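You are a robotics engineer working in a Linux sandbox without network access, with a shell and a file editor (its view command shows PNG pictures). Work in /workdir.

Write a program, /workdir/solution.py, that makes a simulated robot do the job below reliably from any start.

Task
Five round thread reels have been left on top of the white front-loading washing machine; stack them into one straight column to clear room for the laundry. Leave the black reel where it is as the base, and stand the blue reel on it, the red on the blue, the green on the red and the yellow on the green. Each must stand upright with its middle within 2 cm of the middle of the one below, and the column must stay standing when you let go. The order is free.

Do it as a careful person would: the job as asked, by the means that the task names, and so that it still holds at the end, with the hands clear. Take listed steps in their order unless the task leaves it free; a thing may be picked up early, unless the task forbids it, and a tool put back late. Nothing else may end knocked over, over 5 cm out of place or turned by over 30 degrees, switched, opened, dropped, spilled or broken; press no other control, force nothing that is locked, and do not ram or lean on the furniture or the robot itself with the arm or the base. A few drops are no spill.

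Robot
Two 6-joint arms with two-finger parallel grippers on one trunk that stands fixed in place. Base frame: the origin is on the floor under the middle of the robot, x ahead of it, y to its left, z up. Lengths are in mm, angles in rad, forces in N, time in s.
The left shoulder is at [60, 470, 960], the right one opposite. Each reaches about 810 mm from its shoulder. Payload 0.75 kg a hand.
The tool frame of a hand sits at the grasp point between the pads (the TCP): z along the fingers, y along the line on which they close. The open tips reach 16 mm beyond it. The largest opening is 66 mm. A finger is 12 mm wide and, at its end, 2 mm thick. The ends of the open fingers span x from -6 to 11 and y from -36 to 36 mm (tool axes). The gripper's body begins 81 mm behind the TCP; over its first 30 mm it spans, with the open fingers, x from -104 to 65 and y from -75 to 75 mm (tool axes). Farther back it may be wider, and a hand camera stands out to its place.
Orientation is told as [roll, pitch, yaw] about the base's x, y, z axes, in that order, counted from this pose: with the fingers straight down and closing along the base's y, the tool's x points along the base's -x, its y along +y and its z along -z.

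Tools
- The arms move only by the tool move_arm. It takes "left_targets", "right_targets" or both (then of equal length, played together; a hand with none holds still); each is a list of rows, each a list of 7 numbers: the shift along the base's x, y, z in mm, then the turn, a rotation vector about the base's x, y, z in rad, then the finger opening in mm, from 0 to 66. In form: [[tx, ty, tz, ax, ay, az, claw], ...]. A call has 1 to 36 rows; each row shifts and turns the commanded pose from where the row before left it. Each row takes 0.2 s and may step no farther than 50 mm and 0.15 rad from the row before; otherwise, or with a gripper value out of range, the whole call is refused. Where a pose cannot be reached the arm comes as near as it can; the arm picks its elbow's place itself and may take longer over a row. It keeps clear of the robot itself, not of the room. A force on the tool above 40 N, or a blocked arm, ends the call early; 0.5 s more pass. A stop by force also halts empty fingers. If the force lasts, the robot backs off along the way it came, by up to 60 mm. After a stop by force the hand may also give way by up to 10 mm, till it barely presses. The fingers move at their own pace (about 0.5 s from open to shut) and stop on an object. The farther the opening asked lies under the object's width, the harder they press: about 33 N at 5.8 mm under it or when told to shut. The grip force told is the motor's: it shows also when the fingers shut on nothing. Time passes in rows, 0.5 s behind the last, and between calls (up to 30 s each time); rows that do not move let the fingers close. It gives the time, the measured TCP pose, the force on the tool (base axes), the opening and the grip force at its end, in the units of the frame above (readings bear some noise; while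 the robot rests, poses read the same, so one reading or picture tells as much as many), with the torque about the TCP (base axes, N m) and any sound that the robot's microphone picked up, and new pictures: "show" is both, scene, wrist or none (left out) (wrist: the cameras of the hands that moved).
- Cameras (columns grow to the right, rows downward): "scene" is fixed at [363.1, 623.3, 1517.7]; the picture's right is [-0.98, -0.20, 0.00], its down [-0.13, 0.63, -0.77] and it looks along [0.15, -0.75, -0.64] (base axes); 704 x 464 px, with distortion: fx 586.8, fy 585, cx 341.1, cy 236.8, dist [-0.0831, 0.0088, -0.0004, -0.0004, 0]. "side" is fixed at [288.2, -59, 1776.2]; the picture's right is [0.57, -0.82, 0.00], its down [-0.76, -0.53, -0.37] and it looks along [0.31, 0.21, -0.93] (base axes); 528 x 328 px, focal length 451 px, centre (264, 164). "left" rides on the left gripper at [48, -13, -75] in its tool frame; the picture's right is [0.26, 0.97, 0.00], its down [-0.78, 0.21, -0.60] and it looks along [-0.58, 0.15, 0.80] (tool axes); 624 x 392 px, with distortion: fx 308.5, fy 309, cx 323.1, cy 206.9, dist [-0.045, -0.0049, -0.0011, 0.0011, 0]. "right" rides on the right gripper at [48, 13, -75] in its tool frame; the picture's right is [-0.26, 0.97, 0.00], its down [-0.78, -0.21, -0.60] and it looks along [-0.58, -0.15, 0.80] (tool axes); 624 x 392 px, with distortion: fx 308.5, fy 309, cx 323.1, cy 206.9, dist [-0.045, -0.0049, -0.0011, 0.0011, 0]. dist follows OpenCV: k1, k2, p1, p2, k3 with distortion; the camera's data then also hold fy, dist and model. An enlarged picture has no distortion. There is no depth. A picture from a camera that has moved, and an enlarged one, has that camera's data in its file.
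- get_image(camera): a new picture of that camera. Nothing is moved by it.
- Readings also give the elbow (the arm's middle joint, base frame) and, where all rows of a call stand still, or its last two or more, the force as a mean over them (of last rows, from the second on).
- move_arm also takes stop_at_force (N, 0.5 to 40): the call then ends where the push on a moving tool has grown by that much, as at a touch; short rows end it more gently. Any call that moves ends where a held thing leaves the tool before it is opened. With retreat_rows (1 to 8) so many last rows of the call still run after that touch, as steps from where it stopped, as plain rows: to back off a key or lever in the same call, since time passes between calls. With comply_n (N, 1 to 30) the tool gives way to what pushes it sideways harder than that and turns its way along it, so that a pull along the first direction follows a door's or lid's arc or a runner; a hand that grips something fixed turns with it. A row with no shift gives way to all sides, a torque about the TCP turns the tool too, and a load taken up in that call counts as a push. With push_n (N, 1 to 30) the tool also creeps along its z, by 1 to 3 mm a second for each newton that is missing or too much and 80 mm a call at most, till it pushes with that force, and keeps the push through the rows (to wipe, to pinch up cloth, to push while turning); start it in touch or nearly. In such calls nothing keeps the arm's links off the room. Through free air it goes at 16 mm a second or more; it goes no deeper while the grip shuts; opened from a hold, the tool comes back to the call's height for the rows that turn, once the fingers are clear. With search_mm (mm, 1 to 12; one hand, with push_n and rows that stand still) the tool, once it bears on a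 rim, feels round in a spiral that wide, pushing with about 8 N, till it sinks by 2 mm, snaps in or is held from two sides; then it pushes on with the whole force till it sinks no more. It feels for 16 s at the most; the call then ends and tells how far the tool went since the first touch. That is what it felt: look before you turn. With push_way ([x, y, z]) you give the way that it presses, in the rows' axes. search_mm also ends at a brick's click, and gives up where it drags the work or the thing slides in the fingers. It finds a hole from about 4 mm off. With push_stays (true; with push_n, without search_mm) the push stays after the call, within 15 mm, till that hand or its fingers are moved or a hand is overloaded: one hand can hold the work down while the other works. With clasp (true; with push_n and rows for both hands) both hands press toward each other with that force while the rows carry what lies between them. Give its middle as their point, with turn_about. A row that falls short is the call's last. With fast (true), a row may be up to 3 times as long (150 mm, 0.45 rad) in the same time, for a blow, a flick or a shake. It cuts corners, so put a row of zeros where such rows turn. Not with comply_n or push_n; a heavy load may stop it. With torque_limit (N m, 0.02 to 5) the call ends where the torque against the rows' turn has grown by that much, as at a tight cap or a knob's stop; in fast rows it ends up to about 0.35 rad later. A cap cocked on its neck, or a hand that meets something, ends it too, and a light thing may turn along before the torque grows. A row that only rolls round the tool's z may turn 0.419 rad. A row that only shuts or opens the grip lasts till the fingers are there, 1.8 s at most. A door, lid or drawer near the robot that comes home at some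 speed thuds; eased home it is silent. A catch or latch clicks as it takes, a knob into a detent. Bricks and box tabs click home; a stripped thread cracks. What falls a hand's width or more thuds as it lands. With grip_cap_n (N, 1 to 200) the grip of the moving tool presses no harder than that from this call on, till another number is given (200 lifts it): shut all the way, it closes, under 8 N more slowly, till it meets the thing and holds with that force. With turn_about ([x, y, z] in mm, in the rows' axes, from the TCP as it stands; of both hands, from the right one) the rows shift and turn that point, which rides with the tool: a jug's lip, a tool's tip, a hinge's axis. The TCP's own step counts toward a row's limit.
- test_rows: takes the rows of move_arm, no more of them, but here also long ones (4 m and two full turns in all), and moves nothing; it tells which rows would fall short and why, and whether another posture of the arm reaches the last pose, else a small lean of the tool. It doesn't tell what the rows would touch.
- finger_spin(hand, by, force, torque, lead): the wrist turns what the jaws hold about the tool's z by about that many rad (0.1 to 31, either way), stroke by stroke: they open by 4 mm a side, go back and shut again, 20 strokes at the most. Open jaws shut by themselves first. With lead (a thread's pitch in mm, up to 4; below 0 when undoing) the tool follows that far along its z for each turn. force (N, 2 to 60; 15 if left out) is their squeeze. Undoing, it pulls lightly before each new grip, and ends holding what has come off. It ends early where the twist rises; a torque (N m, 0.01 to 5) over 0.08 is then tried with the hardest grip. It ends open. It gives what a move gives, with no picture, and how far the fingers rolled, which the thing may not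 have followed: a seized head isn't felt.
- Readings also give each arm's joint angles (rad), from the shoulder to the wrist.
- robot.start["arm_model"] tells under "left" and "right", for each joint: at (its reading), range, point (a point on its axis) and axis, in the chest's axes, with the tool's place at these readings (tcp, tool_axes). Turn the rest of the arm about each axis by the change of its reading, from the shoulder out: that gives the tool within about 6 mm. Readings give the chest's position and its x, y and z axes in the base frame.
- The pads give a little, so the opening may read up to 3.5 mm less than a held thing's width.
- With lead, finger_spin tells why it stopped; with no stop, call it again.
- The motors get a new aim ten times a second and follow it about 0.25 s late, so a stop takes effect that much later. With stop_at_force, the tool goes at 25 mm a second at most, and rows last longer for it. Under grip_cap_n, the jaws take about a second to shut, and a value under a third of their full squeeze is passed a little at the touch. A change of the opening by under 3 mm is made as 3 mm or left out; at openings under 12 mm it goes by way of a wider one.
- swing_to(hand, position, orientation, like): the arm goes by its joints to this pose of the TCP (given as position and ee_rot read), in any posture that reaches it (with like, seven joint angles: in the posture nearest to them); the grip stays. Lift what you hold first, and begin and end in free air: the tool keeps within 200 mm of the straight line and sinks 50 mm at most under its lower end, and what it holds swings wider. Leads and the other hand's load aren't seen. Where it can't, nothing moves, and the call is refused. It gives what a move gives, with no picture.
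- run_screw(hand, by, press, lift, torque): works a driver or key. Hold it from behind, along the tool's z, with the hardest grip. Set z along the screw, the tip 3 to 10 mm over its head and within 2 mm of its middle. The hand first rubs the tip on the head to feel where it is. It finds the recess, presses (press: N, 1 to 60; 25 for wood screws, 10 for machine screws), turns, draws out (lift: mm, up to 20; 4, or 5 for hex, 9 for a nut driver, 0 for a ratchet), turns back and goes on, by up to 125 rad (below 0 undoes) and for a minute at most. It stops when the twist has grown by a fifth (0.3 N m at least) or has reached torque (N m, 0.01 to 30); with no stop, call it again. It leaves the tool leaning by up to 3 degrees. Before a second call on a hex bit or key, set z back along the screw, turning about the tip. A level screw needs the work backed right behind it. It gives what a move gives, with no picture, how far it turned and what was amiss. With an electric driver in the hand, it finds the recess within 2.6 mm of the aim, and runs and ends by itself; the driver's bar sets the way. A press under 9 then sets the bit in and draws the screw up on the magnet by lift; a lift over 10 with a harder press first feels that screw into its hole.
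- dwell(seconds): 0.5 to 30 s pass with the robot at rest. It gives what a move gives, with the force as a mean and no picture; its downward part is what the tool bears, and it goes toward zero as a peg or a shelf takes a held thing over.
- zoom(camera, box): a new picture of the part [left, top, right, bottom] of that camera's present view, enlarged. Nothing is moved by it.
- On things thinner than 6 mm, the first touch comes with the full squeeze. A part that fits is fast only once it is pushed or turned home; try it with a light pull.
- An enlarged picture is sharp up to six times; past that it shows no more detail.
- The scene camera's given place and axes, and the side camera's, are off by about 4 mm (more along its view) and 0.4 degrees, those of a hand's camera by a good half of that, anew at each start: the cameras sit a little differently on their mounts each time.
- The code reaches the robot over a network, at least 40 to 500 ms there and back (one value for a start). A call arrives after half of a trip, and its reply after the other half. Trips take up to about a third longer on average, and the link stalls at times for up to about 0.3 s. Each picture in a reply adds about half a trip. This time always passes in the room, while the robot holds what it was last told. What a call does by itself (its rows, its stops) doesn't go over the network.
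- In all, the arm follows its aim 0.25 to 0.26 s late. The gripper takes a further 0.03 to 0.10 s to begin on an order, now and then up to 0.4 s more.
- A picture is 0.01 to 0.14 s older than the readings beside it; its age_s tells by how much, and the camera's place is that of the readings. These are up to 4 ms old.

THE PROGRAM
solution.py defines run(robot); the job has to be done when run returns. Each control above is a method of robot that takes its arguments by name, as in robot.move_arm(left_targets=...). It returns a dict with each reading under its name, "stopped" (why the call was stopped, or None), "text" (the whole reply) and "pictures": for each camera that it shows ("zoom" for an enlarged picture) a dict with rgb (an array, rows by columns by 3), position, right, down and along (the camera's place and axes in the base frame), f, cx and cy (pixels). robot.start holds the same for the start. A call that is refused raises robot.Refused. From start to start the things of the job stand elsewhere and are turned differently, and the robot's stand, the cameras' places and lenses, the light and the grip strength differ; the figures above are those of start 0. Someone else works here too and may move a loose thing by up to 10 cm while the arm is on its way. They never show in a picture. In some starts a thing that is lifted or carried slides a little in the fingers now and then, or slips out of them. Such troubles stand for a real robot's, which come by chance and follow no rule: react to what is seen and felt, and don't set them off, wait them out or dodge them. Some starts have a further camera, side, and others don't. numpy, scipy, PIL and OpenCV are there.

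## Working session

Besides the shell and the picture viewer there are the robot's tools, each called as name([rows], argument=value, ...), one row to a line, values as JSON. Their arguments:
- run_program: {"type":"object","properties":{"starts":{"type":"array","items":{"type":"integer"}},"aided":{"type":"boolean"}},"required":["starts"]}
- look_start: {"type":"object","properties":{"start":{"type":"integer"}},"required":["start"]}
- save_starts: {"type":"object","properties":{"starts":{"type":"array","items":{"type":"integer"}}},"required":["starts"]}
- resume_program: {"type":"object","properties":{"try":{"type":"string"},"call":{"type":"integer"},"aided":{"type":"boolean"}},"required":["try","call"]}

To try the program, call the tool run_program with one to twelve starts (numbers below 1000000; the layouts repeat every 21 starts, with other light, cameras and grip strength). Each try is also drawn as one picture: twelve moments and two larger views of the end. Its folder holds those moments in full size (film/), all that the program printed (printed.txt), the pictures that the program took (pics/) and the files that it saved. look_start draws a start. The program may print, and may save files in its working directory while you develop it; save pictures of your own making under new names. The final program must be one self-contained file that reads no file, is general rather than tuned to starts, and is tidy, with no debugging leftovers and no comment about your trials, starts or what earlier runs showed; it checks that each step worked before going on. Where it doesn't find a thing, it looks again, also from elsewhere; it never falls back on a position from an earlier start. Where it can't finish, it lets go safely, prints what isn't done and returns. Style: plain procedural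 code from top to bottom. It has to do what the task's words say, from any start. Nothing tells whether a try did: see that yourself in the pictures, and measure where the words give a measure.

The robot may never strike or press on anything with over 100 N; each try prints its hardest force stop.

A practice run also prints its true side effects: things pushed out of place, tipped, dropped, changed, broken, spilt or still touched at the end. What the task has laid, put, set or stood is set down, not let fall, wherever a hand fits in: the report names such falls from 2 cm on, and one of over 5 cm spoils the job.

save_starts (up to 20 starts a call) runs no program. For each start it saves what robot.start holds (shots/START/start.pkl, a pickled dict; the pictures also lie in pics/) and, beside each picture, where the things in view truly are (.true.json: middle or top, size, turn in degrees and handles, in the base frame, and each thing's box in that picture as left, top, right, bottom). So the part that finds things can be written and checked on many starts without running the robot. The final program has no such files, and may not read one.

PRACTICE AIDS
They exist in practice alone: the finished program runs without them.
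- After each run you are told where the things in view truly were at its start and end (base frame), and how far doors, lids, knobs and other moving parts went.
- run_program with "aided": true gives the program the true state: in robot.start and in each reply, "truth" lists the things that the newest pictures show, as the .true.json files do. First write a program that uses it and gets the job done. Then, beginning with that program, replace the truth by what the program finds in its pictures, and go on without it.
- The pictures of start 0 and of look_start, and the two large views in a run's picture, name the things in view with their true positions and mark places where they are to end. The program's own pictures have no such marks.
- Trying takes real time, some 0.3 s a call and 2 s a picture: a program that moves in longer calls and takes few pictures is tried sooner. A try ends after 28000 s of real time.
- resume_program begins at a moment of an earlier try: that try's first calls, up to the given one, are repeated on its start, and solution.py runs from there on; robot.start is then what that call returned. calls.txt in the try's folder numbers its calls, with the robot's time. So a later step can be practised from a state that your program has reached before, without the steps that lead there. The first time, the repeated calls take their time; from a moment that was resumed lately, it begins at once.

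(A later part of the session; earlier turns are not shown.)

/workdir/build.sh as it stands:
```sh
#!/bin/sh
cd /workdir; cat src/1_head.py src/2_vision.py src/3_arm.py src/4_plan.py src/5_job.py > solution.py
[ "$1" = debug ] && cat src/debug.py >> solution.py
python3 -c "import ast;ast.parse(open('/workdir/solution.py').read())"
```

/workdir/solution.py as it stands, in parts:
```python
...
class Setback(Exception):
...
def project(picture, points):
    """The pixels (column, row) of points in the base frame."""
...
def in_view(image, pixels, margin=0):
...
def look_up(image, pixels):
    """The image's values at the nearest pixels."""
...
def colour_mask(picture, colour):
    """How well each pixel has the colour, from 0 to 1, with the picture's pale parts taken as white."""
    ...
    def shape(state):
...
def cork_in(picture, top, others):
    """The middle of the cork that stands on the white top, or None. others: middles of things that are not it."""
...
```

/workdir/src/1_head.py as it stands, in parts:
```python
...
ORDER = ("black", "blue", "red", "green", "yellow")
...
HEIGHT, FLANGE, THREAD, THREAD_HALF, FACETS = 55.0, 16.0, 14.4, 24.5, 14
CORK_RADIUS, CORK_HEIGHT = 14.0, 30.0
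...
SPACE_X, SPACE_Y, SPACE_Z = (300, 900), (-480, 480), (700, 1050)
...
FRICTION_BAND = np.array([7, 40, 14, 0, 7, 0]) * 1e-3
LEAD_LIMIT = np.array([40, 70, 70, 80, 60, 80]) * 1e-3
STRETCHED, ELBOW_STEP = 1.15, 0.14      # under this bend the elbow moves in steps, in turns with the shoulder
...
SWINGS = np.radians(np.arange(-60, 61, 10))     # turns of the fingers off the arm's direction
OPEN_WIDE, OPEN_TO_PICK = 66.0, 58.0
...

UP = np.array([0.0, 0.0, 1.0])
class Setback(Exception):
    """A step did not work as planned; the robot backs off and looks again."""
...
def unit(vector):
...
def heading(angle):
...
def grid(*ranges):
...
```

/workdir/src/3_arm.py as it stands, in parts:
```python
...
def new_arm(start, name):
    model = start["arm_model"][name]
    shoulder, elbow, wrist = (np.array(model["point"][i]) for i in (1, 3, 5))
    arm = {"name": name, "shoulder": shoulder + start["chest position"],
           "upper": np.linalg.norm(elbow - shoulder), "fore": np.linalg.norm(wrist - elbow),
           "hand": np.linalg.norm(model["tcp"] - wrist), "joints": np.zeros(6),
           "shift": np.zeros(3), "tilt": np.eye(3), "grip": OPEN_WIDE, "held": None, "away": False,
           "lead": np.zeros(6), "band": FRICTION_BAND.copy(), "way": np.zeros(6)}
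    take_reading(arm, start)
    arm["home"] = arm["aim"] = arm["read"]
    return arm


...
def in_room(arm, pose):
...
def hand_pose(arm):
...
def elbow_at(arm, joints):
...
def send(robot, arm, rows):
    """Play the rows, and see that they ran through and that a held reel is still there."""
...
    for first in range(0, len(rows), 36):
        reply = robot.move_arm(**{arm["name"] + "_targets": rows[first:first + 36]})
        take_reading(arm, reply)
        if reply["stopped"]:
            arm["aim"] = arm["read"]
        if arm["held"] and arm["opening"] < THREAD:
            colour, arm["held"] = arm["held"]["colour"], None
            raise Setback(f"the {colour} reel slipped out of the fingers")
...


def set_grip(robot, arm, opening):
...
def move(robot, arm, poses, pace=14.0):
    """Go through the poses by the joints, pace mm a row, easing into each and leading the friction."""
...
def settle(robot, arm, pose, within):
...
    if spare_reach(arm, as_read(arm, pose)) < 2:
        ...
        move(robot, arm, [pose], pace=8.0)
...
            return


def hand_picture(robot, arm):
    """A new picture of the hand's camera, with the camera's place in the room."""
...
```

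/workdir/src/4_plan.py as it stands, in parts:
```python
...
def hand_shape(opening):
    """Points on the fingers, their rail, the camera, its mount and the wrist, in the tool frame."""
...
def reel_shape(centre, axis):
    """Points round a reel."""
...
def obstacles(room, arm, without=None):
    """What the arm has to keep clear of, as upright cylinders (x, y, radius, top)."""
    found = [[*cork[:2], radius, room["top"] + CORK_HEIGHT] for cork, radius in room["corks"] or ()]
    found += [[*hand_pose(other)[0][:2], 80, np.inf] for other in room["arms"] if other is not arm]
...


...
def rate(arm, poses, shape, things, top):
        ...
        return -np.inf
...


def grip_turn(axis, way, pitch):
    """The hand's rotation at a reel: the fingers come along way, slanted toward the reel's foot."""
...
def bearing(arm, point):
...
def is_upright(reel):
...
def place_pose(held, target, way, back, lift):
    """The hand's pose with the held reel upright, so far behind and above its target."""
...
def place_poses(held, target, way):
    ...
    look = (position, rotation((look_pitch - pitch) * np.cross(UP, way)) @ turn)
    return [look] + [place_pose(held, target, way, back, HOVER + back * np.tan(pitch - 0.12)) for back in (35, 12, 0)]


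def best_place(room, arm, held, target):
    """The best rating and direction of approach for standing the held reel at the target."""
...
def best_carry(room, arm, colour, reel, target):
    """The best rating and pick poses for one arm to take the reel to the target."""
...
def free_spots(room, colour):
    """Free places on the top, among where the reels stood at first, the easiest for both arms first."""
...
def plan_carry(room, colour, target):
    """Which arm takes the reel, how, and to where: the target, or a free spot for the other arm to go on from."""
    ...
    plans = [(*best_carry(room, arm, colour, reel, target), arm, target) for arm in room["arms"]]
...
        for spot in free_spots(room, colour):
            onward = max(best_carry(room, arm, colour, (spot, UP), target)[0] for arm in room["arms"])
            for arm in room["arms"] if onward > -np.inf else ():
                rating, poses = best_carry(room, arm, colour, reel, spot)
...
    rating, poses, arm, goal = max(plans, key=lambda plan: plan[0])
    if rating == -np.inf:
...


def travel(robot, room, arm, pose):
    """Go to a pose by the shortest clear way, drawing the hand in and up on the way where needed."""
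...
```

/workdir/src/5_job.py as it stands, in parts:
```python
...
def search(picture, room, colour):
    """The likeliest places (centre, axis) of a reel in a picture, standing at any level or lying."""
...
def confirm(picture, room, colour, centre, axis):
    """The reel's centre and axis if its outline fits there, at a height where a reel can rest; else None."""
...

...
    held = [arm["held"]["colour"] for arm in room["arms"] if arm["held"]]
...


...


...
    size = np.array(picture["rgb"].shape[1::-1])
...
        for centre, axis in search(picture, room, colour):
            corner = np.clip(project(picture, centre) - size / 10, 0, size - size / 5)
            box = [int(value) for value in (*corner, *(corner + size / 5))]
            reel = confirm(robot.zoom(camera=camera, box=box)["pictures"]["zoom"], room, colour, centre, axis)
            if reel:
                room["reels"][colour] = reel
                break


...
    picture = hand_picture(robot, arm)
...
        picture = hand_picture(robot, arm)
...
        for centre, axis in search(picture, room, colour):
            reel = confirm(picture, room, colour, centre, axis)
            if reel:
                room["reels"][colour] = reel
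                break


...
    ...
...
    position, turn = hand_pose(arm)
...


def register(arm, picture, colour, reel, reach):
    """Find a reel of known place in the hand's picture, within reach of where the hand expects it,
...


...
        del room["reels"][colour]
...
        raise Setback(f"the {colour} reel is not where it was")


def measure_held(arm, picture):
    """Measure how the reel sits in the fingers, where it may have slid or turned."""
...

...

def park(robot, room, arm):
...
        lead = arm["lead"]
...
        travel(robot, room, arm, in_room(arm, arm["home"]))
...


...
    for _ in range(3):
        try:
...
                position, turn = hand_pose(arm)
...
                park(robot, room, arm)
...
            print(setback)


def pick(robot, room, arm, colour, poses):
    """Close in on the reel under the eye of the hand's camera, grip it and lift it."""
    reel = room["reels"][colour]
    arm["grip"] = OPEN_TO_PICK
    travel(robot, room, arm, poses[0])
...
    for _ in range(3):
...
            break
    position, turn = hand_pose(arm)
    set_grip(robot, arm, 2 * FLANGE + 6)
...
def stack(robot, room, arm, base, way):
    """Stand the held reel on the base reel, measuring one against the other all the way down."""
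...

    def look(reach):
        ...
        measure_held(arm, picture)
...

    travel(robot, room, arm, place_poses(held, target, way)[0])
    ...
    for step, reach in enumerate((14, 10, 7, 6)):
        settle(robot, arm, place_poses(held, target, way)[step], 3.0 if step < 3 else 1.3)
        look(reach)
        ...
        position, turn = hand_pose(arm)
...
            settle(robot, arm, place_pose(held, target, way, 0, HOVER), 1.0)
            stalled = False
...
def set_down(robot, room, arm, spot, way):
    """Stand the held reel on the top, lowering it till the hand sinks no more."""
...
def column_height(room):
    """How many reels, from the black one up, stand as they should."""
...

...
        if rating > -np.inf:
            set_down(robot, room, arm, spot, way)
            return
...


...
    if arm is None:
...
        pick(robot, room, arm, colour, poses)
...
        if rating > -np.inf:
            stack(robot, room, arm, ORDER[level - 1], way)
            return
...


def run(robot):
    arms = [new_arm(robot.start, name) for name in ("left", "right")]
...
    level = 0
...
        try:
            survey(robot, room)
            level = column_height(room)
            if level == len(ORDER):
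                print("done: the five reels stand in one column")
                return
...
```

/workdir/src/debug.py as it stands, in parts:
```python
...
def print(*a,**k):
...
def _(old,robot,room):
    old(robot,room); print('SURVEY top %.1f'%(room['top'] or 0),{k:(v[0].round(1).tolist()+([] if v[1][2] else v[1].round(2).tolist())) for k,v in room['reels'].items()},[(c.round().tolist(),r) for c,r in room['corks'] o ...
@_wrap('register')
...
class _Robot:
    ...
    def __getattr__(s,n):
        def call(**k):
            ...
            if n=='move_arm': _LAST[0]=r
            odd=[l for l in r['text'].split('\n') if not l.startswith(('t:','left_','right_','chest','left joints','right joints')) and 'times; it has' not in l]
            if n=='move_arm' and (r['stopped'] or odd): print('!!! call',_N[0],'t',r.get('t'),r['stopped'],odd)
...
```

```bash
cd /workdir && python3 - <<'E'
p='src/5_job.py'; s=open(p).read()

# ---- finding things
a=s.index('def find_from_fixed('); b=s.index('def register(')
s=s[:a]+'''def missing_reels(room):
    held = [arm["held"]["colour"] for arm in room["arms"] if arm["held"]]
    return [colour for colour in ORDER if colour not in held and colour not in room["reels"]]


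def is_hidden(picture, point, things, radius):
    """Whether one of the things (points with this radius) lies between the camera and the point."""
    sight_line, offsets = unit(point - picture["position"]), np.reshape(things, (-1, 3)) - point
    return ((np.linalg.norm(np.cross(offsets, sight_line), axis=1) < radius) & (offsets @ sight_line < -FLANGE)).any()


def find_from_fixed(robot, room, camera):
    """Find the missing reels in a fixed camera's picture, and measure each in an enlarged one."""
    picture = room["pictures"][camera] = robot.get_image(camera=camera)["pictures"][camera]
    size = np.array(picture["rgb"].shape[1::-1])
    for colour in missing_reels(room):
        for centre, axis in search(picture, room, colour):
            corner = np.clip(project(picture, centre) - size / 10, 0, size - size / 5)
            box = [int(value) for value in (*corner, *(corner + size / 5))]
            reel = confirm(robot.zoom(camera=camera, box=box)["pictures"]["zoom"], room, colour, centre, axis)
            if reel:
                room["reels"][colour] = reel
                break


def find_from_hand(robot, room, arm):
    """Find the missing reels in a hand's picture, taking its bearings from a known reel."""
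    picture = hand_picture(robot, arm)
    if any(register(arm, picture, colour, reel, 45) for colour, reel in room["reels"].items()
           if in_view(picture["rgb"], project(picture, reel[0]), 40)):
        picture = hand_picture(robot, arm)
    for colour in missing_reels(room):
        for centre, axis in search(picture, room, colour):
            reel = confirm(picture, room, colour, centre, axis)
            if reel:
                room["reels"][colour] = reel
                break


def find_from_elsewhere(robot, room):
    """Look for the missing reels with the free hands, from where they are and then from other places."""
    for y, arm in itertools.product((None, 0, 200, -200), room["arms"]):
        if arm["held"] or not missing_reels(room):
            continue
        if y is not None:
            point = np.array([np.mean(SPACE_X), y, room["top"]])
            way = heading(bearing(arm, point))
            position = arm["shoulder"] + np.clip((point - arm["shoulder"]) @ way - 230, 330, 450) * way
            position[2] = room["top"] + 210
            slope = np.arctan2(210, np.linalg.norm((point - position)[:2]) + 80)
            travel(robot, room, arm, (position, grip_turn(UP, way, slope + 0.25)))
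        find_from_hand(robot, room, arm)
        park(robot, room, arm)


def measure_top(robot, room):
    """Find the height of the machine's top, and a part of it that is safe to use, from the reels on it."""
    for camera in room["cameras"]:
        if len(room["reels"]) < 3:
            find_from_fixed(robot, room, camera)
    for arm in room["arms"]:
        if not room["reels"]:
            find_from_hand(robot, room, arm)
    if not room["reels"]:
        raise Setback("no reel is seen")
    centres = np.array([centre for centre, _ in room["reels"].values()])
    room["top"] = np.median(centres[centres[:, 2] < centres[:, 2].min() + 35, 2]) - HEIGHT / 2
    room["ground"] = Delaunay((centres[:, None, :2] + grid((-5, 5), (-5, 5))).reshape(-1, 2))
    room["reels"] = {}


def survey(robot, room):
    """Find all reels that are not in a hand, and the cork. A reel that others hide keeps its last place."""
    if room["top"] is None:
        measure_top(robot, room)
    last_seen, room["reels"], room["pictures"] = room["reels"], {}, {}
    for camera in room["cameras"]:
        if missing_reels(room):
            find_from_fixed(robot, room, camera)
            seen = [centre for centre, _ in room["reels"].values()]
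            for colour in missing_reels(room):
                if colour in last_seen and is_hidden(room["pictures"][camera], last_seen[colour][0], seen, 40):
                    room["reels"][colour] = last_seen[colour]
    if missing_reels(room):
        print("looking with the hands for:", ", ".join(missing_reels(room)))
        find_from_elsewhere(robot, room)
    find_cork(robot, room, room["pictures"]["scene"])
    if "black" in room["reels"] and is_upright(room["reels"]["black"]):
        room["base"] = room["reels"]["black"][0]


def find_cork(robot, room, scene):
    """Note where the cork stands; where only another camera shows it, it gets a wider margin."""
    others = [room["reels"]["yellow"][0]] if "yellow" in room["reels"] else []
    cork = cork_in(scene, room["top"], others)
    if cork is not None:
        room["corks"] = [(cork, CORK_RADIUS + 4)]
    if room["corks"] is None:
        views = [([robot.get_image(camera=camera)["pictures"][camera] for camera in room["cameras"][1:]], 15),
                 ([hand_picture(robot, arm) for arm in room["arms"]], 30)]
        for pictures, margin in views:
            corks = [cork_in(picture, room["top"], others) for picture in pictures]
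            room["corks"] = room["corks"] or [(cork, CORK_RADIUS + margin) for cork in corks if cork is not None]


def check_unmoved(robot, room, arm):
    """See that the fixed camera does not show the bare top where it showed a reel before."""
    picture = robot.get_image(camera="scene")["pictures"]["scene"]
    find_cork(robot, room, picture)
    whitened = colour_mask(picture, "white") - colour_mask(room["pictures"]["scene"], "white")
    position, turn = hand_pose(arm)
    elbow = elbow_at(arm, arm["joints"])
    links = np.vstack([position + hand_shape(arm["grip"]) @ turn.T, np.linspace(arm["shoulder"], elbow, 12),
                       np.linspace(elbow, position - arm["hand"] * turn[:, 2], 12)])
    for colour, (centre, axis) in room["reels"].items():
        middle = project(picture, (3 * centre + reel_shape(centre, axis)) / 4)
        if look_up(whitened, middle).mean() > 0.6 and not is_hidden(picture, centre, links, 70):
            raise Setback(f"the {colour} reel has been moved")


'''+s[b:]

s=s.replace('''def measure_held(''','''def find_again(room, arm, picture, colour, reach):
    """Register the hand by a reel; if that is not there, forget its place and the hand's corrections."""
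    if not register(arm, picture, colour, room["reels"][colour], reach):
        del room["reels"][colour]
        arm["shift"], arm["tilt"] = np.zeros(3), np.eye(3)
        raise Setback(f"the {colour} reel is not where it was")


def measure_held(''')

a=s.index('def back_off('); b=s.index('    position, turn = hand_pose(arm)\n    set_grip(robot, arm, 2 * FLANGE + 6)')
s=s[:a]+'''def park(robot, room, arm):
    """Bring an arm back to where it started, out of the fixed camera's view of the reels."""
    if arm["away"]:
        lead = arm["lead"]
        arm["grip"] = arm["grip"] if arm["held"] else OPEN_WIDE
        travel(robot, room, arm, in_room(arm, arm["home"]))
        arm["lead"], arm["away"] = lead, False


def withdraw(robot, room, arm):
    """Lift the hand off whatever stands between its fingers and park it, going on after a stop."""
    for _ in range(3):
        try:
            if arm["away"]:
                position, turn = hand_pose(arm)
                move(robot, arm, [(position + 55 * UP - 14 * heading(bearing(arm, position)), turn)], pace=10.0)
                park(robot, room, arm)
        except (Setback, robot.Refused) as setback:
            print(setback)


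def pick(robot, room, arm, colour, poses):
    """Close in on the reel under the eye of the hand's camera, grip it and lift it."""
    reel = room["reels"][colour]
    arm["grip"] = OPEN_TO_PICK
    travel(robot, room, arm, poses[0])
    find_again(room, arm, hand_picture(robot, arm), colour, 45)
    for pose, reach in zip(poses[:-1], (14, 12, 8)):
        settle(robot, arm, pose, 3.0)
        find_again(room, arm, hand_picture(robot, arm), colour, reach)
        if reach > 8:
            check_unmoved(robot, room, arm)
    for _ in range(3):
        settle(robot, arm, poses[-1], 1.5)
        find_again(room, arm, hand_picture(robot, arm), colour, 6)
        miss = poses[-1][1].T @ (hand_pose(arm)[0] - poses[-1][0])
        if abs(miss[1]) < 2 and np.linalg.norm(miss) < 4:
            break
'''+s[b:]

s=s.replace('''        if not register(arm, picture, base, reel, reach):
            raise Setback(f"the {base} reel is not where it was")
''','''        find_again(room, arm, picture, base, reach)
''')
s=s.replace('''    held, reel = arm["held"], room["reels"][base]
    target = reel[0] + HEIGHT * UP
''','''    held, target = arm["held"], room["reels"][base][0] + HEIGHT * UP
''')
s=s.replace('''3.0 if step == 0 else 1.2)''','''3.0 if step < 3 else 1.3)''')
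s=s.replace('''place_pose(held, target, way, 0, 6), 1.0)''','''place_pose(held, target, way, 0, HOVER), 1.0)''')
s=s.replace('''if beside > (2 if gap > 4 else 3.5):
            if gap < 4:
                move(robot, arm, [(position + 7 * UP, turn)], pace=4.0)''','''if beside > (2.2 if gap > 4.5 else 3.5):
            if gap < 4.5:
                move(robot, arm, [(position + HOVER * UP, turn)], pace=4.0)''')

a=s.index('def deliver(')
s=s[:a]+'''def stand_aside(robot, room, arm, spots):
    """Stand the held reel on the first of these spots that the hand reaches, or on another free one."""
    for spot in spots + free_spots(room, arm["held"]["colour"]):
        rating, way = best_place(room, arm, arm["held"], spot)
        if rating > -np.inf:
            set_down(robot, room, arm, spot, way)
            return
    raise Setback(f"there is no place to stand the {arm['held']['colour']} reel")


def bring_next(robot, room, level):
    """Stack the next reel, or stand it where it can be taken better. A reel still in a hand comes first."""
    colour, arm, spots = ORDER[level], next((arm for arm in room["arms"] if arm["held"]), None), []
    target = room["reels"][ORDER[level - 1]][0] + HEIGHT * UP if level else room["base"]
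    if arm is None:
        if colour not in room["reels"] or target is None:
            raise Setback(f"the {colour} reel is not found")
        arm, poses, goal = plan_carry(room, colour, target)
        spots = [] if level and goal is target else [goal]
        pick(robot, room, arm, colour, poses)
    if level and not spots and arm["held"]["colour"] == colour:
        rating, way = best_place(room, arm, arm["held"], target)
        if rating > -np.inf:
            stack(robot, room, arm, ORDER[level - 1], way)
            return
    stand_aside(robot, room, arm, spots)


def run(robot):
    arms = [new_arm(robot.start, name) for name in ("left", "right")]
    room = {"arms": arms, "cameras": [name for name in ("scene", "side") if name in robot.start["pictures"]],
            "pictures": {}, "top": None, "ground": None, "base": None, "reels": {}, "corks": None}
    level = 0
    for rounds_left in range(ROUNDS, -1, -1):
        try:
            survey(robot, room)
            level = column_height(room)
            if level == len(ORDER):
                print("done: the five reels stand in one column")
                return
            if rounds_left:
                bring_next(robot, room, level)
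            for arm in arms:
                if arm["held"] and not rounds_left:
                    stand_aside(robot, room, arm, [])
        except (Setback, robot.Refused) as setback:
            print(setback)
        for arm in arms:
            withdraw(robot, room, arm)
    print("not done; these reels are not in the column:", ", ".join(ORDER[level:]))
'''
open(p,'w').write(s)

p='src/3_arm.py'; s=open(p).read()
s=s.replace('''"grip": OPEN_WIDE, "held": None,''','''"grip": OPEN_WIDE, "held": None, "away": False,''')
s=s.replace('''    for first in range(0, len(rows), 36):''','''    arm["away"] = True
    for first in range(0, len(rows), 36):''')
s=s.replace('''    """Move to the pose, and again while the reading is not within so many mm of it."""''','''    """Move to the pose, and again while the reading is not within so many mm of it (in height, twice that)."""''')
s=s.replace('''        if np.linalg.norm(hand_pose(arm)[0] - pose[0]) < within:''','''        if np.linalg.norm((hand_pose(arm)[0] - pose[0]) * [1, 1, 0.5]) < within:''')
open(p,'w').write(s)

p='src/4_plan.py'; s=open(p).read()
s=s.replace('''for cork, radius in room["corks"]]''','''for cork, radius in room["corks"] or ()]''')
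s=s.replace('''    return min(gap, 24) - 0.5 * max(20 - spare, 0) - 25 * max(0.3 - np.abs(path[-2:, 4]).min(), 0)''',
'''    stretch_cost = 0.2 * max(45 - spare, 0) + 0.4 * max(20 - spare, 0)
    return min(gap, 24) - stretch_cost - 25 * max(0.3 - np.abs(path[-2:, 4]).min(), 0)''')
s=s.replace("back, 6 + back * np.tan","back, HOVER + back * np.tan")
s=s.replace("if max(plan[0] for plan in plans) < 12:","if max(plan[0] for plan in plans) < 10:")
s=s.replace('''            onward = max(best_carry(room, arm, colour, (spot, UP), target)[0] for arm in room["arms"])
            for arm in room["arms"] if onward > -np.inf else ():
                rating, poses = best_carry(room, arm, colour, reel, spot)
                plans.append((min(rating, onward) - 6, poses, arm, spot))
''','''            onward = max(best_carry(room, arm, colour, (spot, UP), target)[0] for arm in room["arms"])
            for arm in room["arms"] if onward > -np.inf else ():
                rating, poses = best_carry(room, arm, colour, reel, spot)
                plans.append((min(rating, onward) - 7, poses, arm, spot))
''')
open(p,'w').write(s)

p='src/1_head.py'; s=open(p).read()
s=s.replace("[40, 70, 70, 30, 50, 30]","[40, 70, 70, 80, 60, 80]")
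s=s.replace('''OPEN_WIDE, OPEN_TO_PICK = 66.0, 58.0
''','''OPEN_WIDE, OPEN_TO_PICK = 66.0, 58.0
HOVER = 8.0                                     # height over its place at which a reel is lined up
ROUNDS = 20                                     # tries at taking a reel, in all
''')
open(p,'w').write(s)
p='src/debug.py'; s=open(p).read()
s=s.replace("for c,r in room['corks']])","for c,r in room['corks'] or ()])")
open(p,'w').write(s)
E
cat /tmp/p.py; ./build.sh; python3 -m pyflakes solution.py 2>&1 | head
```

```text
exec(open('/tmp/g.py').read().split("if __name__")[0])
exec(open('solution.py').read())
s=pickle.load(open('shots/0/start.pkl','rb'))
for n in ('left','right'):
    a=new_arm(s,n); p,R=pose_at(a,a['joints']); print(a['joints'].round(3).tolist(),s[n+'_joint angles'],p-a['read'][0],abs(R-a['read'][1]).max(),a['upper'],a['fore'],a['hand'])
for i in [int(a) for a in sys.argv[1:]] or range(21):
    s=pickle.load(open(f'shots/{i}/start.pkl','rb')); T=truth(i)
    arms=[new_arm(s,n) for n in ('left','right')]
    room={'arms':arms,'top':850,'reels':{n:(T[n]+[0,0,.5],UP) for n in ORDER},'corks':[(T['cork'],18)],'ground':Delaunay([T[n][:2] for n in ORDER])}
    out='';t0=time.time()
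    for lv in range(1,5):
        for k in range(3):
            c=ORDER[lv]; target=room['reels'][ORDER[lv-1]][0]+55*UP
            arm,poses,goal=plan_carry(room,c,target); z=poses[-1][1][:,2]
            out+=' %s:%s p%.0f s%.0f r%.0f%s'%(c[0],arm['name'][0],np.degrees(np.arcsin(-z[2])),np.degrees(np.arctan2(z[1],z[0])-bearing(arm,poses[-1][0])),rate(arm,poses,hand_shape(58),obstacles(room,arm,c),850),' |' if goal is target else ' ->%s'%goal[:2])
            room['reels'][c]=(goal,UP)
            if goal is target: break
    print(i,out,'%.0fs'%(time.time()-t0))
python3.13: No module named pyflakes
```

```bash
cd /workdir; python3 /tmp/p.py 2>&1 | tail -21; ./build.sh debug
```

```text
0  b:l p45 s-20 r24 | r:l p35 s-0 r20 | g:l p35 s-20 r24 | y:r p20 s10 r24 | 1s
1  b:l p45 s-20 r24 | r:l p35 s10 r22 | g:l p35 s-20 r24 | y:r p35 s-0 r21 ->[570. -45.] y:l p30 s20 r22 | 3s
2  b:l p45 s-20 r24 | r:l p45 s-0 r23 | g:l p45 s-10 r24 | y:r p40 s0 r23 ->[525. -15.] y:l p35 s20 r24 | 4s
3  b:l p45 s-20 r24 | r:r p45 s20 r15 | g:l p45 s-20 r24 | y:r p20 s10 r24 | 1s
4  b:l p45 s-20 r24 | r:r p40 s-40 r24 | g:l p45 s-10 r24 | y:r p25 s-10 r24 | 1s
5  b:r p45 s20 r24 | r:r p45 s-20 r24 | g:l p20 s10 r24 | y:r p50 s-0 r24 | 1s
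6  b:r p40 s-10 r24 | r:r p35 s-20 r24 | g:l p25 s-20 r24 | y:r p20 s-20 r24 | 1s
7  b:l p35 s-20 r24 | r:r p35 s-50 r24 | g:l p25 s-20 r24 | y:r p20 s10 r24 | 1s
8  b:r p40 s0 r24 | r:r p45 s-20 r24 | g:l p20 s-20 r24 | y:r p30 s-20 r24 | 1s
9  b:r p40 s0 r23 | r:r p45 s-20 r24 | g:l p45 s0 r24 ->[540.  45.] g:r p45 s0 r23 | y:r p40 s10 r24 | 4s
10  b:l p45 s-20 r24 | r:l p35 s0 r18 | g:l p45 s-40 r16 | y:r p45 s-0 r24 ->[555. -45.] y:l p40 s0 r24 | 5s
11  b:l p45 s-20 r24 | r:l p45 s-0 r24 | g:l p45 s0 r24 | y:r p35 s-20 r24 ->[510. 105.] y:l p35 s-20 r24 | 5s
12  b:l p45 s-20 r24 | r:r p55 s10 r24 ->[525. -15.] r:l p45 s10 r24 | g:l p40 s-20 r24 | y:r p45 s0 r24 ->[525. -15.] y:l p35 s20 r24 | 10s
13  b:r p35 s10 r19 | r:r p55 s20 r24 | g:l p45 s0 r24 ->[525.   0.] g:r p45 s0 r24 | y:r p45 s10 r24 | 5s
14  b:l p50 s0 r24 ->[540.   0.] b:r p45 s0 r24 | r:r p55 s10 r23 | g:l p45 s0 r24 ->[540.   0.] g:r p45 s-10 r24 | y:r p20 s40 r18 | 12s
15  b:r p45 s-0 r24 | r:r p45 s-60 r24 | g:l p45 s0 r24 ->[540.   0.] g:r p40 s-10 r24 | y:r p35 s-20 r24 | 5s
16  b:r p45 s0 r24 | r:r p45 s-20 r24 | g:r p35 s-10 r21 | y:r p45 s20 r24 | 1s
17  b:l p50 s0 r24 | r:l p35 s0 r21 | g:l p40 s-10 r24 | y:r p45 s0 r24 ->[540. -45.] y:l p35 s20 r24 | 5s
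18  b:r p45 s0 r24 | r:r p45 s-50 r24 | g:l p35 s-20 r24 | y:r p35 s-20 r24 | 1s
19  b:l p45 s-20 r24 | r:r p35 s-20 r23 | g:l p35 s-20 r24 | y:r p25 s-20 r24 | 1s
20  b:l p20 s0 r24 | r:r p50 s10 r21 ->[570.   0.] r:r p30 s-20 r24 | g:l p40 s-0 r22 ->[570.  45.] g:r p25 s-20 r24 | y:r p20 s20 r16 | 10s
```

run_program(starts=[0,1,14,20])

```text
start 0: the program ran to its end; ended at 465 s after 239 calls; force stops 0; side effects: none; picture: runs/008_start0/film.png
truly, at the start (base frame, mm): thread reel middle [516.0, 212.0, 877.0], turned -73.0 degrees; thread reel middle [589.0, 24.0, 877.0], turned -98.0 degrees; thread reel middle [528.0, -104.0, 877.0], turned 92.0 degrees; thread reel middle [637.0, 216.0, 877.0], turned 111.0 degrees; thread reel middle [655.0, -143.0, 877.0], turned -61.0 degrees; cork middle [480.0, -168.0, 865.0], turned -90.0 degrees; washing machine soap drawer middle [463.0, 155.0, 770.0], slid to 0.0 (shut 0.0, open 200.0); washing machine program dial middle [372.0, -25.0, 776.0], turned to 0.0 degrees (shut 0.0, open 315.0); washing machine power button middle [380.0, -180.0, 760.0], slid to -0.0 (shut 0.0, open 2.0); washing machine start button middle [380.0, -285.0, 760.0], slid to -0.0 (shut 0.0, open 2.0)
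truly, at the end (base frame, mm): thread reel middle [591.0, 25.0, 932.0], turned -59.0 degrees; thread reel middle [589.0, 24.0, 877.0], turned -97.0 degrees; thread reel middle [592.0, 24.0, 987.0], turned 94.0 degrees; thread reel middle [595.0, 24.0, 1042.0], turned 117.0 degrees; thread reel middle [596.0, 23.0, 1097.0], turned -53.0 degrees; cork middle [480.0, -168.0, 865.0], turned -90.0 degrees; washing machine soap drawer middle [463.0, 155.0, 770.0], slid to 0.0 (shut 0.0, open 200.0); washing machine program dial middle [372.0, -25.0, 776.0], turned to 0.0 degrees (shut 0.0, open 315.0); washing machine power button middle [380.0, -180.0, 760.0], slid to -0.0 (shut 0.0, open 2.0); washing machine start button middle [380.0, -285.0, 760.0], slid to -0.0 (shut 0.0, open 2.0)
truly, parts that move: washing machine soap drawer slides from 0 (shut) to 200 (open) mm: 0 at the start, 0 to 0 on the way, 0 at the end; washing machine program dial turns from 0 (shut) to 315 (open) degrees: 0 at the start, 0 to 0 on the way, 0 at the end; washing machine power button slides from 0 (shut) to 2 (open) mm: -0 at the start, -0 to -0 on the way, -0 at the end; washing machine start button slides from 0 (shut) to 2 (open) mm: -0 at the start, -0 to -0 on the way, -0 at the end; spin dryer lid turns from 0 (shut) to 92 (open) degrees: -0 at the start, -0 to -0 on the way, -0 at the end; spin dryer lock lever turns from 0 (shut) to 60 (open) degrees: -0 at the start, -0 to -0 on the way, -0 at the end
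done: the five reels stand in one column

start 1: the program ran to its end; ended at 816 s after 377 calls; force stops 2, the hardest at 40 N; side effects: none; picture: runs/008_start1/film.png
truly, at the start (base frame, mm): thread reel middle [540.0, 211.0, 877.0], turned -92.0 degrees; thread reel middle [603.0, 50.0, 877.0], turned 122.0 degrees; thread reel middle [559.0, -60.0, 877.0], turned -93.0 degrees; thread reel middle [652.0, 199.0, 877.0], turned 152.0 degrees; thread reel middle [664.0, -45.0, 877.0], turned 5.0 degrees; cork middle [480.0, -130.0, 865.0], turned -90.0 degrees; washing machine program dial middle [372.0, -25.0, 776.0], turned to 0.0 degrees (shut 0.0, open 315.0); washing machine power button middle [380.0, -180.0, 760.0], slid to -0.0 (shut 0.0, open 2.0); washing machine start button middle [380.0, -285.0, 760.0], slid to -0.0 (shut 0.0, open 2.0); washing machine soap drawer middle [463.0, 155.0, 770.0], slid to 0.0 (shut 0.0, open 200.0)
truly, at the end (base frame, mm): thread reel middle [605.0, 49.0, 932.0], turned -83.0 degrees; thread reel middle [605.0, 49.0, 877.0], turned 122.0 degrees; thread reel middle [605.0, 47.0, 987.0], turned -94.0 degrees; thread reel middle [607.0, 46.0, 1042.0], turned 132.0 degrees; thread reel middle [610.0, 42.0, 1097.0], turned -37.0 degrees; cork middle [480.0, -130.0, 865.0], turned -90.0 degrees; washing machine program dial middle [372.0, -25.0, 776.0], turned to 0.0 degrees (shut 0.0, open 315.0); washing machine power button middle [380.0, -180.0, 760.0], slid to -0.0 (shut 0.0, open 2.0); washing machine start button middle [380.0, -285.0, 760.0], slid to -0.0 (shut 0.0, open 2.0); washing machine soap drawer middle [463.0, 155.0, 770.0], slid to 0.0 (shut 0.0, open 200.0)
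truly, parts that move: washing machine program dial turns from 0 (shut) to 315 (open) degrees: 0 at the start, 0 to 0 on the way, 0 at the end; washing machine power button slides from 0 (shut) to 2 (open) mm: -0 at the start, -0 to -0 on the way, -0 at the end; washing machine start button slides from 0 (shut) to 2 (open) mm: -0 at the start, -0 to -0 on the way, -0 at the end; washing machine soap drawer slides from 0 (shut) to 200 (open) mm: 0 at the start, 0 to 0 on the way, 0 at the end; spin dryer lid turns from 0 (shut) to 92 (open) degrees: -0 at the start, -0 to -0 on the way, -0 at the end; spin dryer lock lever turns from 0 (shut) to 60 (open) degrees: -0 at the start, -0 to -0 on the way, -0 at the end; spin dryer power switch turns from 0 (shut) to 60 (open) degrees: -0 at the start, -0 to -0 on the way, -0 at the end; left bleach cupboard door turns from 0 (shut) to 110 (open) degrees: 0 at the start, 0 to 0 on the way, 0 at the end
 None ['stops so far: 3, the hardest at 40 N']
!!! call 315 t 675.2 None ['stops so far: 3, the hardest at 40 N']
!!! call 316 t 676.5 None ['stops so far: 3, the hardest at 40 N']
!!! call 317 t 677.8 None ['stops so far: 3, the hardest at 40 N']
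!!! call 318 t 679.1 None ['stops so far: 3, the hardest at 40 N']
!!! call 319 t 683.1 None ['stops so far: 3, the hardest at 40 N']
!!! call 320 t 691.3 None ['stops so far: 3, the hardest at 40 N']
!!! call 321 t 693.8 None ['stops so far: 3, the hardest at 40 N']
!!! call 328 t 706.5 None ['stops so far: 3, the hardest at 40 N']
!!! call 330 t 709.5 None ['stops so far: 3, the hardest at 40 N']
!!! call 333 t 716.9 None ['stops so far: 3, the hardest at 40 N']
!!! call 334 t 719.0 None ['stops so far: 3, the hardest at 40 N']
!!! call 337 t 727.4 None ['stops so far: 3, the hardest at 40 N']
!!! call 338 t 729.5 None ['stops so far: 3, the hardest at 40 N']
!!! call 340 t 736.1 None ['stops so far: 3, the hardest at 40 N']
!!! call 342 t 737.9 None ['stops so far: 3, the hardest at 40 N']
!!! call 343 t 739.2 None ['stops so far: 3, the hardest at 40 N']
!!! call 344 t 747.1 None ['stops so far: 3, the hardest at 40 N']
!!! call 345 t 754.6 None ['stops so far: 3, the hardest at 40 N']
!!! call 347 t 759.9 None ['stops so far: 3, the hardest at 40 N']
!!! call 349 t 762.1 None ['stops so far: 3, the hardest at 40 N']
!!! call 350 t 764.2 None ['stops so far: 3, the hardest at 40 N']
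!!! call 351 t 766.1 None ['stops so far: 3, the hardest at 40 N']
!!! call 353 t 770.8 None ['stops so far: 3, the hardest at 40 N']
!!! call 355 t 777.0 None ['stops so far: 3, the hardest at 40 N']
!!! call 356 t 778.3 None ['stops so far: 3, the hardest at 40 N']
!!! call 358 t 782.3 None ['stops so far: 3, the hardest at 40 N']
!!! call 359 t 784.2 None ['stops so far: 3, the hardest at 40 N']
!!! call 360 t 786.1 None ['stops so far: 3, the hardest at 40 N']
!!! call 361 t 787.5 None ['stops so far: 3, the hardest at 40 N']
!!! call 363 t 790.5 None ['stops so far: 3, the hardest at 40 N']
!!! call 365 t 793.3 None ['stops so far: 3, the hardest at 40 N']
!!! call 367 t 795.1 None ['stops so far: 3, the hardest at 40 N']
!!! call 368 t 796.4 None ['stops so far: 3, the hardest at 40 N']
!!! call 369 t 798.7 None ['stops so far: 3, the hardest at 40 N']
!!! call 370 t 806.8 None ['stops so far: 3, the hardest at 40 N']
!!! call 371 t 809.9 None ['stops so far: 3, the hardest at 40 N']
done: the five reels stand in one column

start 14: the program ran to its end; ended at 843 s after 489 calls; force stops 0; side effects: none; picture: runs/008_start14/film.png
truly, at the start (base frame, mm): thread reel middle [535.0, 143.0, 877.0], turned -48.0 degrees; thread reel middle [599.0, -97.0, 877.0], turned -9.0 degrees; thread reel middle [525.0, -164.0, 877.0], turned -137.0 degrees; thread reel middle [659.0, 135.0, 877.0], turned -11.0 degrees; thread reel middle [664.0, -128.0, 877.0], turned 58.0 degrees; cork middle [480.0, -214.0, 865.0], turned -90.0 degrees; washing machine program dial middle [372.0, -25.0, 776.0], turned to 0.0 degrees (shut 0.0, open 315.0); washing machine power button middle [380.0, -180.0, 760.0], slid to -0.0 (shut 0.0, open 2.0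)
truly, at the end (base frame, mm): thread reel middle [607.0, -88.0, 932.0], turned -67.0 degrees; thread reel middle [600.0, -91.0, 877.0], turned -7.0 degrees; thread reel middle [608.0, -86.0, 987.0], turned -142.0 degrees; thread reel middle [608.0, -87.0, 1042.0], turned -36.0 degrees; thread reel middle [612.0, -85.0, 1097.0], turned 36.0 degrees; cork middle [480.0, -214.0, 865.0], turned -90.0 degrees; washing machine program dial middle [372.0, -25.0, 776.0], turned to 0.0 degrees (shut 0.0, open 315.0); washing machine power button middle [380.0, -180.0, 760.0], slid to -0.0 (shut 0.0, open 2.0); washing machine start button middle [380.0, -285.0, 760.0], slid to -0.0 (shut 0.0, open 2.0)
truly, parts that move: washing machine program dial turns from 0 (shut) to 315 (open) degrees: 0 at the start, 0 to 0 on the way, 0 at the end; washing machine power button slides from 0 (shut) to 2 (open) mm: -0 at the start, -0 to -0 on the way, -0 at the end; washing machine soap drawer slides from 0 (shut) to 200 (open) mm: 0 at the start, 0 to 0 on the way, 0 at the end; spin dryer lid turns from 0 (shut) to 92 (open) degrees: -0 at the start, -0 to -0 on the way, -0 at the end; spin dryer power switch turns from 0 (shut) to 60 (open) degrees: -0 at the start, -0 to -0 on the way, -0 at the end; spin dryer lock lever turns from 0 (shut) to 60 (open) degrees: -0 at the start, -0 to -0 on the way, -0 at the end; extractor shutter lever turns from 0 (shut) to 60 (open) degrees: -0 at the start, -0 to -0 on the way, -0 at the end; washing machine start button slides from 0 (shut) to 2 (open) mm: -0 at the start, -0 to -0 on the way, -0 at the end
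the black reel is not where it was
the black reel is not where it was
the black reel is not where it was
the black reel is not where it was
the black reel is not where it was
the black reel is not where it was
the blue reel could not be lined up with the black one
done: the five reels stand in one column

start 20: the program ran to its end; ended at 1420 s after 570 calls; force stops 5, the hardest at 40 N; side effects: none; picture: runs/008_start20/film.png
truly, at the start (base frame, mm): thread reel middle [562.0, 168.0, 877.0], turned -173.0 degrees; thread reel middle [642.0, -32.0, 877.0], turned 107.0 degrees; thread reel middle [574.0, -97.0, 877.0], turned 49.0 degrees; thread reel middle [709.0, 159.0, 877.0], turned -85.0 degrees; thread reel middle [690.0, -83.0, 877.0], turned 2.0 degrees; cork middle [530.0, -148.0, 865.0], turned -90.0 degrees; washing machine program dial middle [422.0, 25.0, 776.0], turned to 0.0 degrees (shut 0.0, open 315.0); washing machine power button middle [430.0, -130.0, 760.0], slid to -0.0 (shut 0.0, open 2.0); washing machine soap drawer middle [513.0, 206.0, 770.0], slid to 0.0 (shut 0.0, open 200.0); washing machine start button middle [430.0, -235.0, 760.0], slid to -0.0 (shut 0.0, open 2.0)
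truly, at the end (base frame, mm): thread reel middle [645.0, -29.0, 932.0], turned 175.0 degrees; thread reel middle [642.0, -32.0, 877.0], turned 106.0 degrees; thread reel middle [644.0, -29.0, 987.0], turned 50.0 degrees; thread reel middle [571.0, 51.0, 877.0], turned -80.0 degrees; thread reel middle [690.0, -83.0, 877.0], turned 2.0 degrees; washing machine program dial middle [422.0, 25.0, 776.0], turned to 0.0 degrees (shut 0.0, open 315.0); cork middle [530.0, -148.0, 865.0], turned -90.0 degrees; washing machine soap drawer middle [513.0, 206.0, 770.0], slid to 0.0 (shut 0.0, open 200.0)
truly, parts that move: washing machine program dial turns from 0 (shut) to 315 (open) degrees: 0 at the start, 0 to 0 on the way, 0 at the end; washing machine power button slides from 0 (shut) to 2 (open) mm: -0 at the start, -0 to -0 on the way, -0 at the end; washing machine soap drawer slides from 0 (shut) to 200 (open) mm: 0 at the start, 0 to 0 on the way, 0 at the end; washing machine start button slides from 0 (shut) to 2 (open) mm: -0 at the start, -0 to -0 on the way, -0 at the end; washing machine door turns from 0 (shut) to 130 (open) degrees: 0 at the start, 0 to 0 on the way, 0 at the end
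the red reel is not where it was
!!! call 518 t 1297.4 None ['stops so far: 5, the hardest at 40 N']
!!! call 519 t 1302.4 None ['stops so far: 5, the hardest at 40 N']
!!! call 525 t 1312.1 None ['stops so far: 5, the hardest at 40 N']
!!! call 527 t 1316.0 None ['stops so far: 5, the hardest at 40 N']
!!! call 529 t 1322.6 None ['stops so far: 5, the hardest at 40 N']
!!! call 530 t 1324.7 None ['stops so far: 5, the hardest at 40 N']
!!! call 532 t 1333.1 None ['stops so far: 5, the hardest at 40 N']
!!! call 533 t 1334.6 None ['stops so far: 5, the hardest at 40 N']
the red reel is not where it was
!!! call 535 t 1337.8 None ['stops so far: 5, the hardest at 40 N']
!!! call 536 t 1342.9 None ['stops so far: 5, the hardest at 40 N']
!!! call 542 t 1352.8 None ['stops so far: 5, the hardest at 40 N']
!!! call 544 t 1357.0 None ['stops so far: 5, the hardest at 40 N']
!!! call 545 t 1358.7 None ['stops so far: 5, the hardest at 40 N']
the red reel is not where it was
!!! call 547 t 1362.2 None ['stops so far: 5, the hardest at 40 N']
!!! call 548 t 1367.4 None ['stops so far: 5, the hardest at 40 N']
!!! call 554 t 1378.1 None ['stops so far: 5, the hardest at 40 N']
!!! call 556 t 1387.0 None ['stops so far: 5, the hardest at 40 N']
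!!! call 557 t 1389.5 None ['stops so far: 5, the hardest at 40 N']
!!! call 559 t 1393.3 None ['stops so far: 5, the hardest at 40 N']
!!! call 560 t 1394.9 None ['stops so far: 5, the hardest at 40 N']
!!! call 561 t 1396.5 None ['stops so far: 5, the hardest at 40 N']
!!! call 562 t 1398.0 None ['stops so far: 5, the hardest at 40 N']
!!! call 563 t 1399.5 None ['stops so far: 5, the hardest at 40 N']
!!! call 564 t 1401.0 None ['stops so far: 5, the hardest at 40 N']
!!! call 565 t 1402.5 None ['stops so far: 5, the hardest at 40 N']
!!! call 566 t 1404.1 None ['stops so far: 5, the hardest at 40 N']
!!! call 567 t 1408.1 None ['stops so far: 5, the hardest at 40 N']
!!! call 568 t 1416.8 None ['stops so far: 5, the hardest at 40 N']
!!! call 569 t 1418.0 None ['right hand out of reach, approached as far as the arm can: row 1 (row 1: joint 6 at its end (1 is at the shoulder); short by 24.0 mm and 0.122 rad)', 'stops so far: 5, the hardest at 40 N']
!!! call 570 t 1419.5 None ['right hand out of reach, approached as far as the arm can: row 3 (row 3: joint 6 at its end (1 is at the shoulder); short by 11.0 mm and 0.017 rad)', 'stops so far: 5, the hardest at 40 N']
not done; these reels are not in the column: green, yellow
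```

```bash
cd /workdir
sed -i "s/('t:','left_','right_','chest','left joints','right joints')/('t:','left_','right_','chest','stops so far','stopped in')/" src/debug.py
for s in 1 20; do echo == $s; grep -v "None \['stops so far" runs/008_start$s/log.txt > /tmp/log$s.txt; grep -n -B2 -A2 '^!!! .*stopped' /tmp/log$s.txt | cut -c1-210; done
```

```text
== 1
173-   reg red 5 True #94 q0.81 v0.32 dshift [ 0.8 -0.5  1.3] shift [-0.7 11.1 12.5] tilt [-6.  -1.7 -0.1]
174-   FOOT beside 1.0 gap 6.1
175:!!! call 162 t 302.8 stopped in row 4 (left hand): the force on the tool passed its limit at 40 N (the readings are from after the stop); the commanded pose is now the measured one ['stops so far: 1, the ha
176-the left arm was stopped: stopped in row 4 (left hand): the force on the tool passed its limit at 40 N (the readings are from after the stop); the commanded pose is now the measured one
177-      move l 1 by [-11.2   8.3  55. ] err [-0.5 -0.4 10.6] [-0.4 -1.3  1.1] lead [  1.  -2. -33.  -2.  20.   5.] band [ 7. 46. 12.  5.] q [ 0.2  0.1  1.1 -0. ] F 11 t 305.9
--
187-      move l 1 by [-11.7   7.7  55. ] err [ 13.1  -8.6 -59.7] [ 0.1  0.1 -0. ] lead [-39.  70.  70.  80.  60. -80.] band [ 7. 46. 20. 10.] q [ 0.2 -0.3  0.7  0.6] F 11 t 325.5
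188-!!! call 174 t 326.7 None ['left hand out of reach, approached as far as the arm can: row 2 (row 2: the arm is stretched; short by 32.0 mm and 0.017 rad)', 'stops so far: 1, the hardest at 40 N']
189:!!! call 175 t 329.1 stopped in row 9 (left hand): the force on the tool passed its limit at 40 N (the readings are from after the stop); the commanded pose is now the measured one ['stops so far: 2, the ha
190-the left arm was stopped: stopped in row 9 (left hand): the force on the tool passed its limit at 40 N (the readings are from after the stop); the commanded pose is now the measured one
191-      move l 1 by [-11.6   7.8  55. ] err [-17.1  -6.9  -8. ] [2.6 3.6 0.7] lead [-7. 37. 28. 10. -1. -7.] band [ 7. 46. 20. 10.] q [ 0.2 -0.1  0.8  0.5] F 11 t 331.6
--
255-SURVEY top 854.5 {'black': [612.3, 63.7, 882.0], 'blue': [611.2, 62.3, 937.0], 'red': [611.5, 61.2, 992.0], 'green': [613.0, 60.1, 1047.0], 'yellow': [570.0, 0.0, 882.0]} [([486.0, -120.0, 870.0], 18.0)]
256-PLAN yellow right pitch 20 swing 40 RELAY [555. 150. 882.] rate 23.2 cpu 2.4
257:!!! call 258 t 532.7 stopped in row 9 (right hand): the arm was blocked; the commanded pose is now the measured one ['the right forearm leant on something, up to 61 N', 'stops so far: 3, the hardest at 40 N
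258-the right arm was stopped: stopped in row 9 (right hand): the arm was blocked; the commanded pose is now the measured one
259-!!! call 259 t 535.0 None ['the right forearm leant on something, up to 9 N', 'stops so far: 3, the hardest at 40 N']
== 20
338-SURVEY top 854.7 {'black': [642.5, -33.0, 882.2], 'blue': [644.8, -31.1, 937.2], 'red': [643.2, -32.6, 992.2], 'green': [578.7, 44.8, 882.2], 'yellow': [689.8, -83.7, 882.2]} [([528.0, -147.0, 870.0], 18.0)
339-PLAN green right pitch 20 swing -10 direct [ 643.2  -32.6 1047.2] rate 22.3 cpu 0.3
340:!!! call 423 t 1050.5 stopped in row 2 (right hand): the force on the tool passed its limit at 40 N (the readings are from after the stop); the commanded pose is now the measured one ['right hand out of rea
341-the right arm was stopped: stopped in row 2 (right hand): the force on the tool passed its limit at 40 N (the readings are from after the stop); the commanded pose is now the measured one
342-      move r 1 by [ -6.3 -12.5  55. ] err [ 37.9 -20.5   4. ] [-2.1  0.8 -7.6] lead [  7.  17.   3.  12. -10. -24.] band [ 5. 28. 20.  5.] q [ 1.2 -0.8 -1.1  1.3] F 19 t 1055.2
--
370-      move r 1 by [ 10.9 -76.1  30.8] err [  6.7  80.8 -39. ] [ 0.8  6.5 13.3] lead [  9.  70.  70.  80. -60. -80.] band [ 5. 28. 20. 10.] q [ 0.8 -0.7  0.1  0.7] F 22 t 1145.5
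371-!!! call 459 t 1147.6 None ['right hand out of reach, approached as far as the arm can: row 2 (row 2: joint 2 at its end (1 is at the shoulder); short by 36.0 mm and 0.087 rad)', 'stops so far: 1, the harde
372:!!! call 460 t 1153.4 stopped in row 25 (right hand): the force on the tool passed its limit at 40 N (the readings are from after the stop); the commanded pose is now the measured one ['stops so far: 2, the
373-the right arm was stopped: stopped in row 25 (right hand): the force on the tool passed its limit at 40 N (the readings are from after the stop); the commanded pose is now the measured one
374:!!! call 461 t 1156.9 stopped in row 13 (right hand): the force on the tool passed its limit at 40 N (the readings are from after the stop); the commanded pose is now the measured one ['stops so far: 3, the
375-the right arm was stopped: stopped in row 13 (right hand): the force on the tool passed its limit at 40 N (the readings are from after the stop); the commanded pose is now the measured one
376:!!! call 462 t 1158.3 stopped in row 3 (right hand): the force on the tool passed its limit at 40 N (the readings are from after the stop); the commanded pose is now the measured one ['stops so far: 4, the 
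377-the right arm was stopped: stopped in row 3 (right hand): the force on the tool passed its limit at 40 N (the readings are from after the stop); the commanded pose is now the measured one
378:!!! call 463 t 1159.8 stopped in row 3 (right hand): the force on the tool passed its limit at 40 N (the readings are from after the stop); the commanded pose is now the measured one ['stops so far: 5, the 
379-the right arm was stopped: stopped in row 3 (right hand): the force on the tool passed its limit at 40 N (the readings are from after the stop); the commanded pose is now the measured one
380-SURVEY top 854.7 {'black': [642.6, -33.1, 882.2], 'blue': [644.8, -31.1, 937.2], 'red': [643.2, -32.6, 992.2], 'green': [578.7, 44.8, 882.2], 'yellow': [689.8, -83.7, 882.2]} [([528.0, -147.0, 870.0], 18.0)
```

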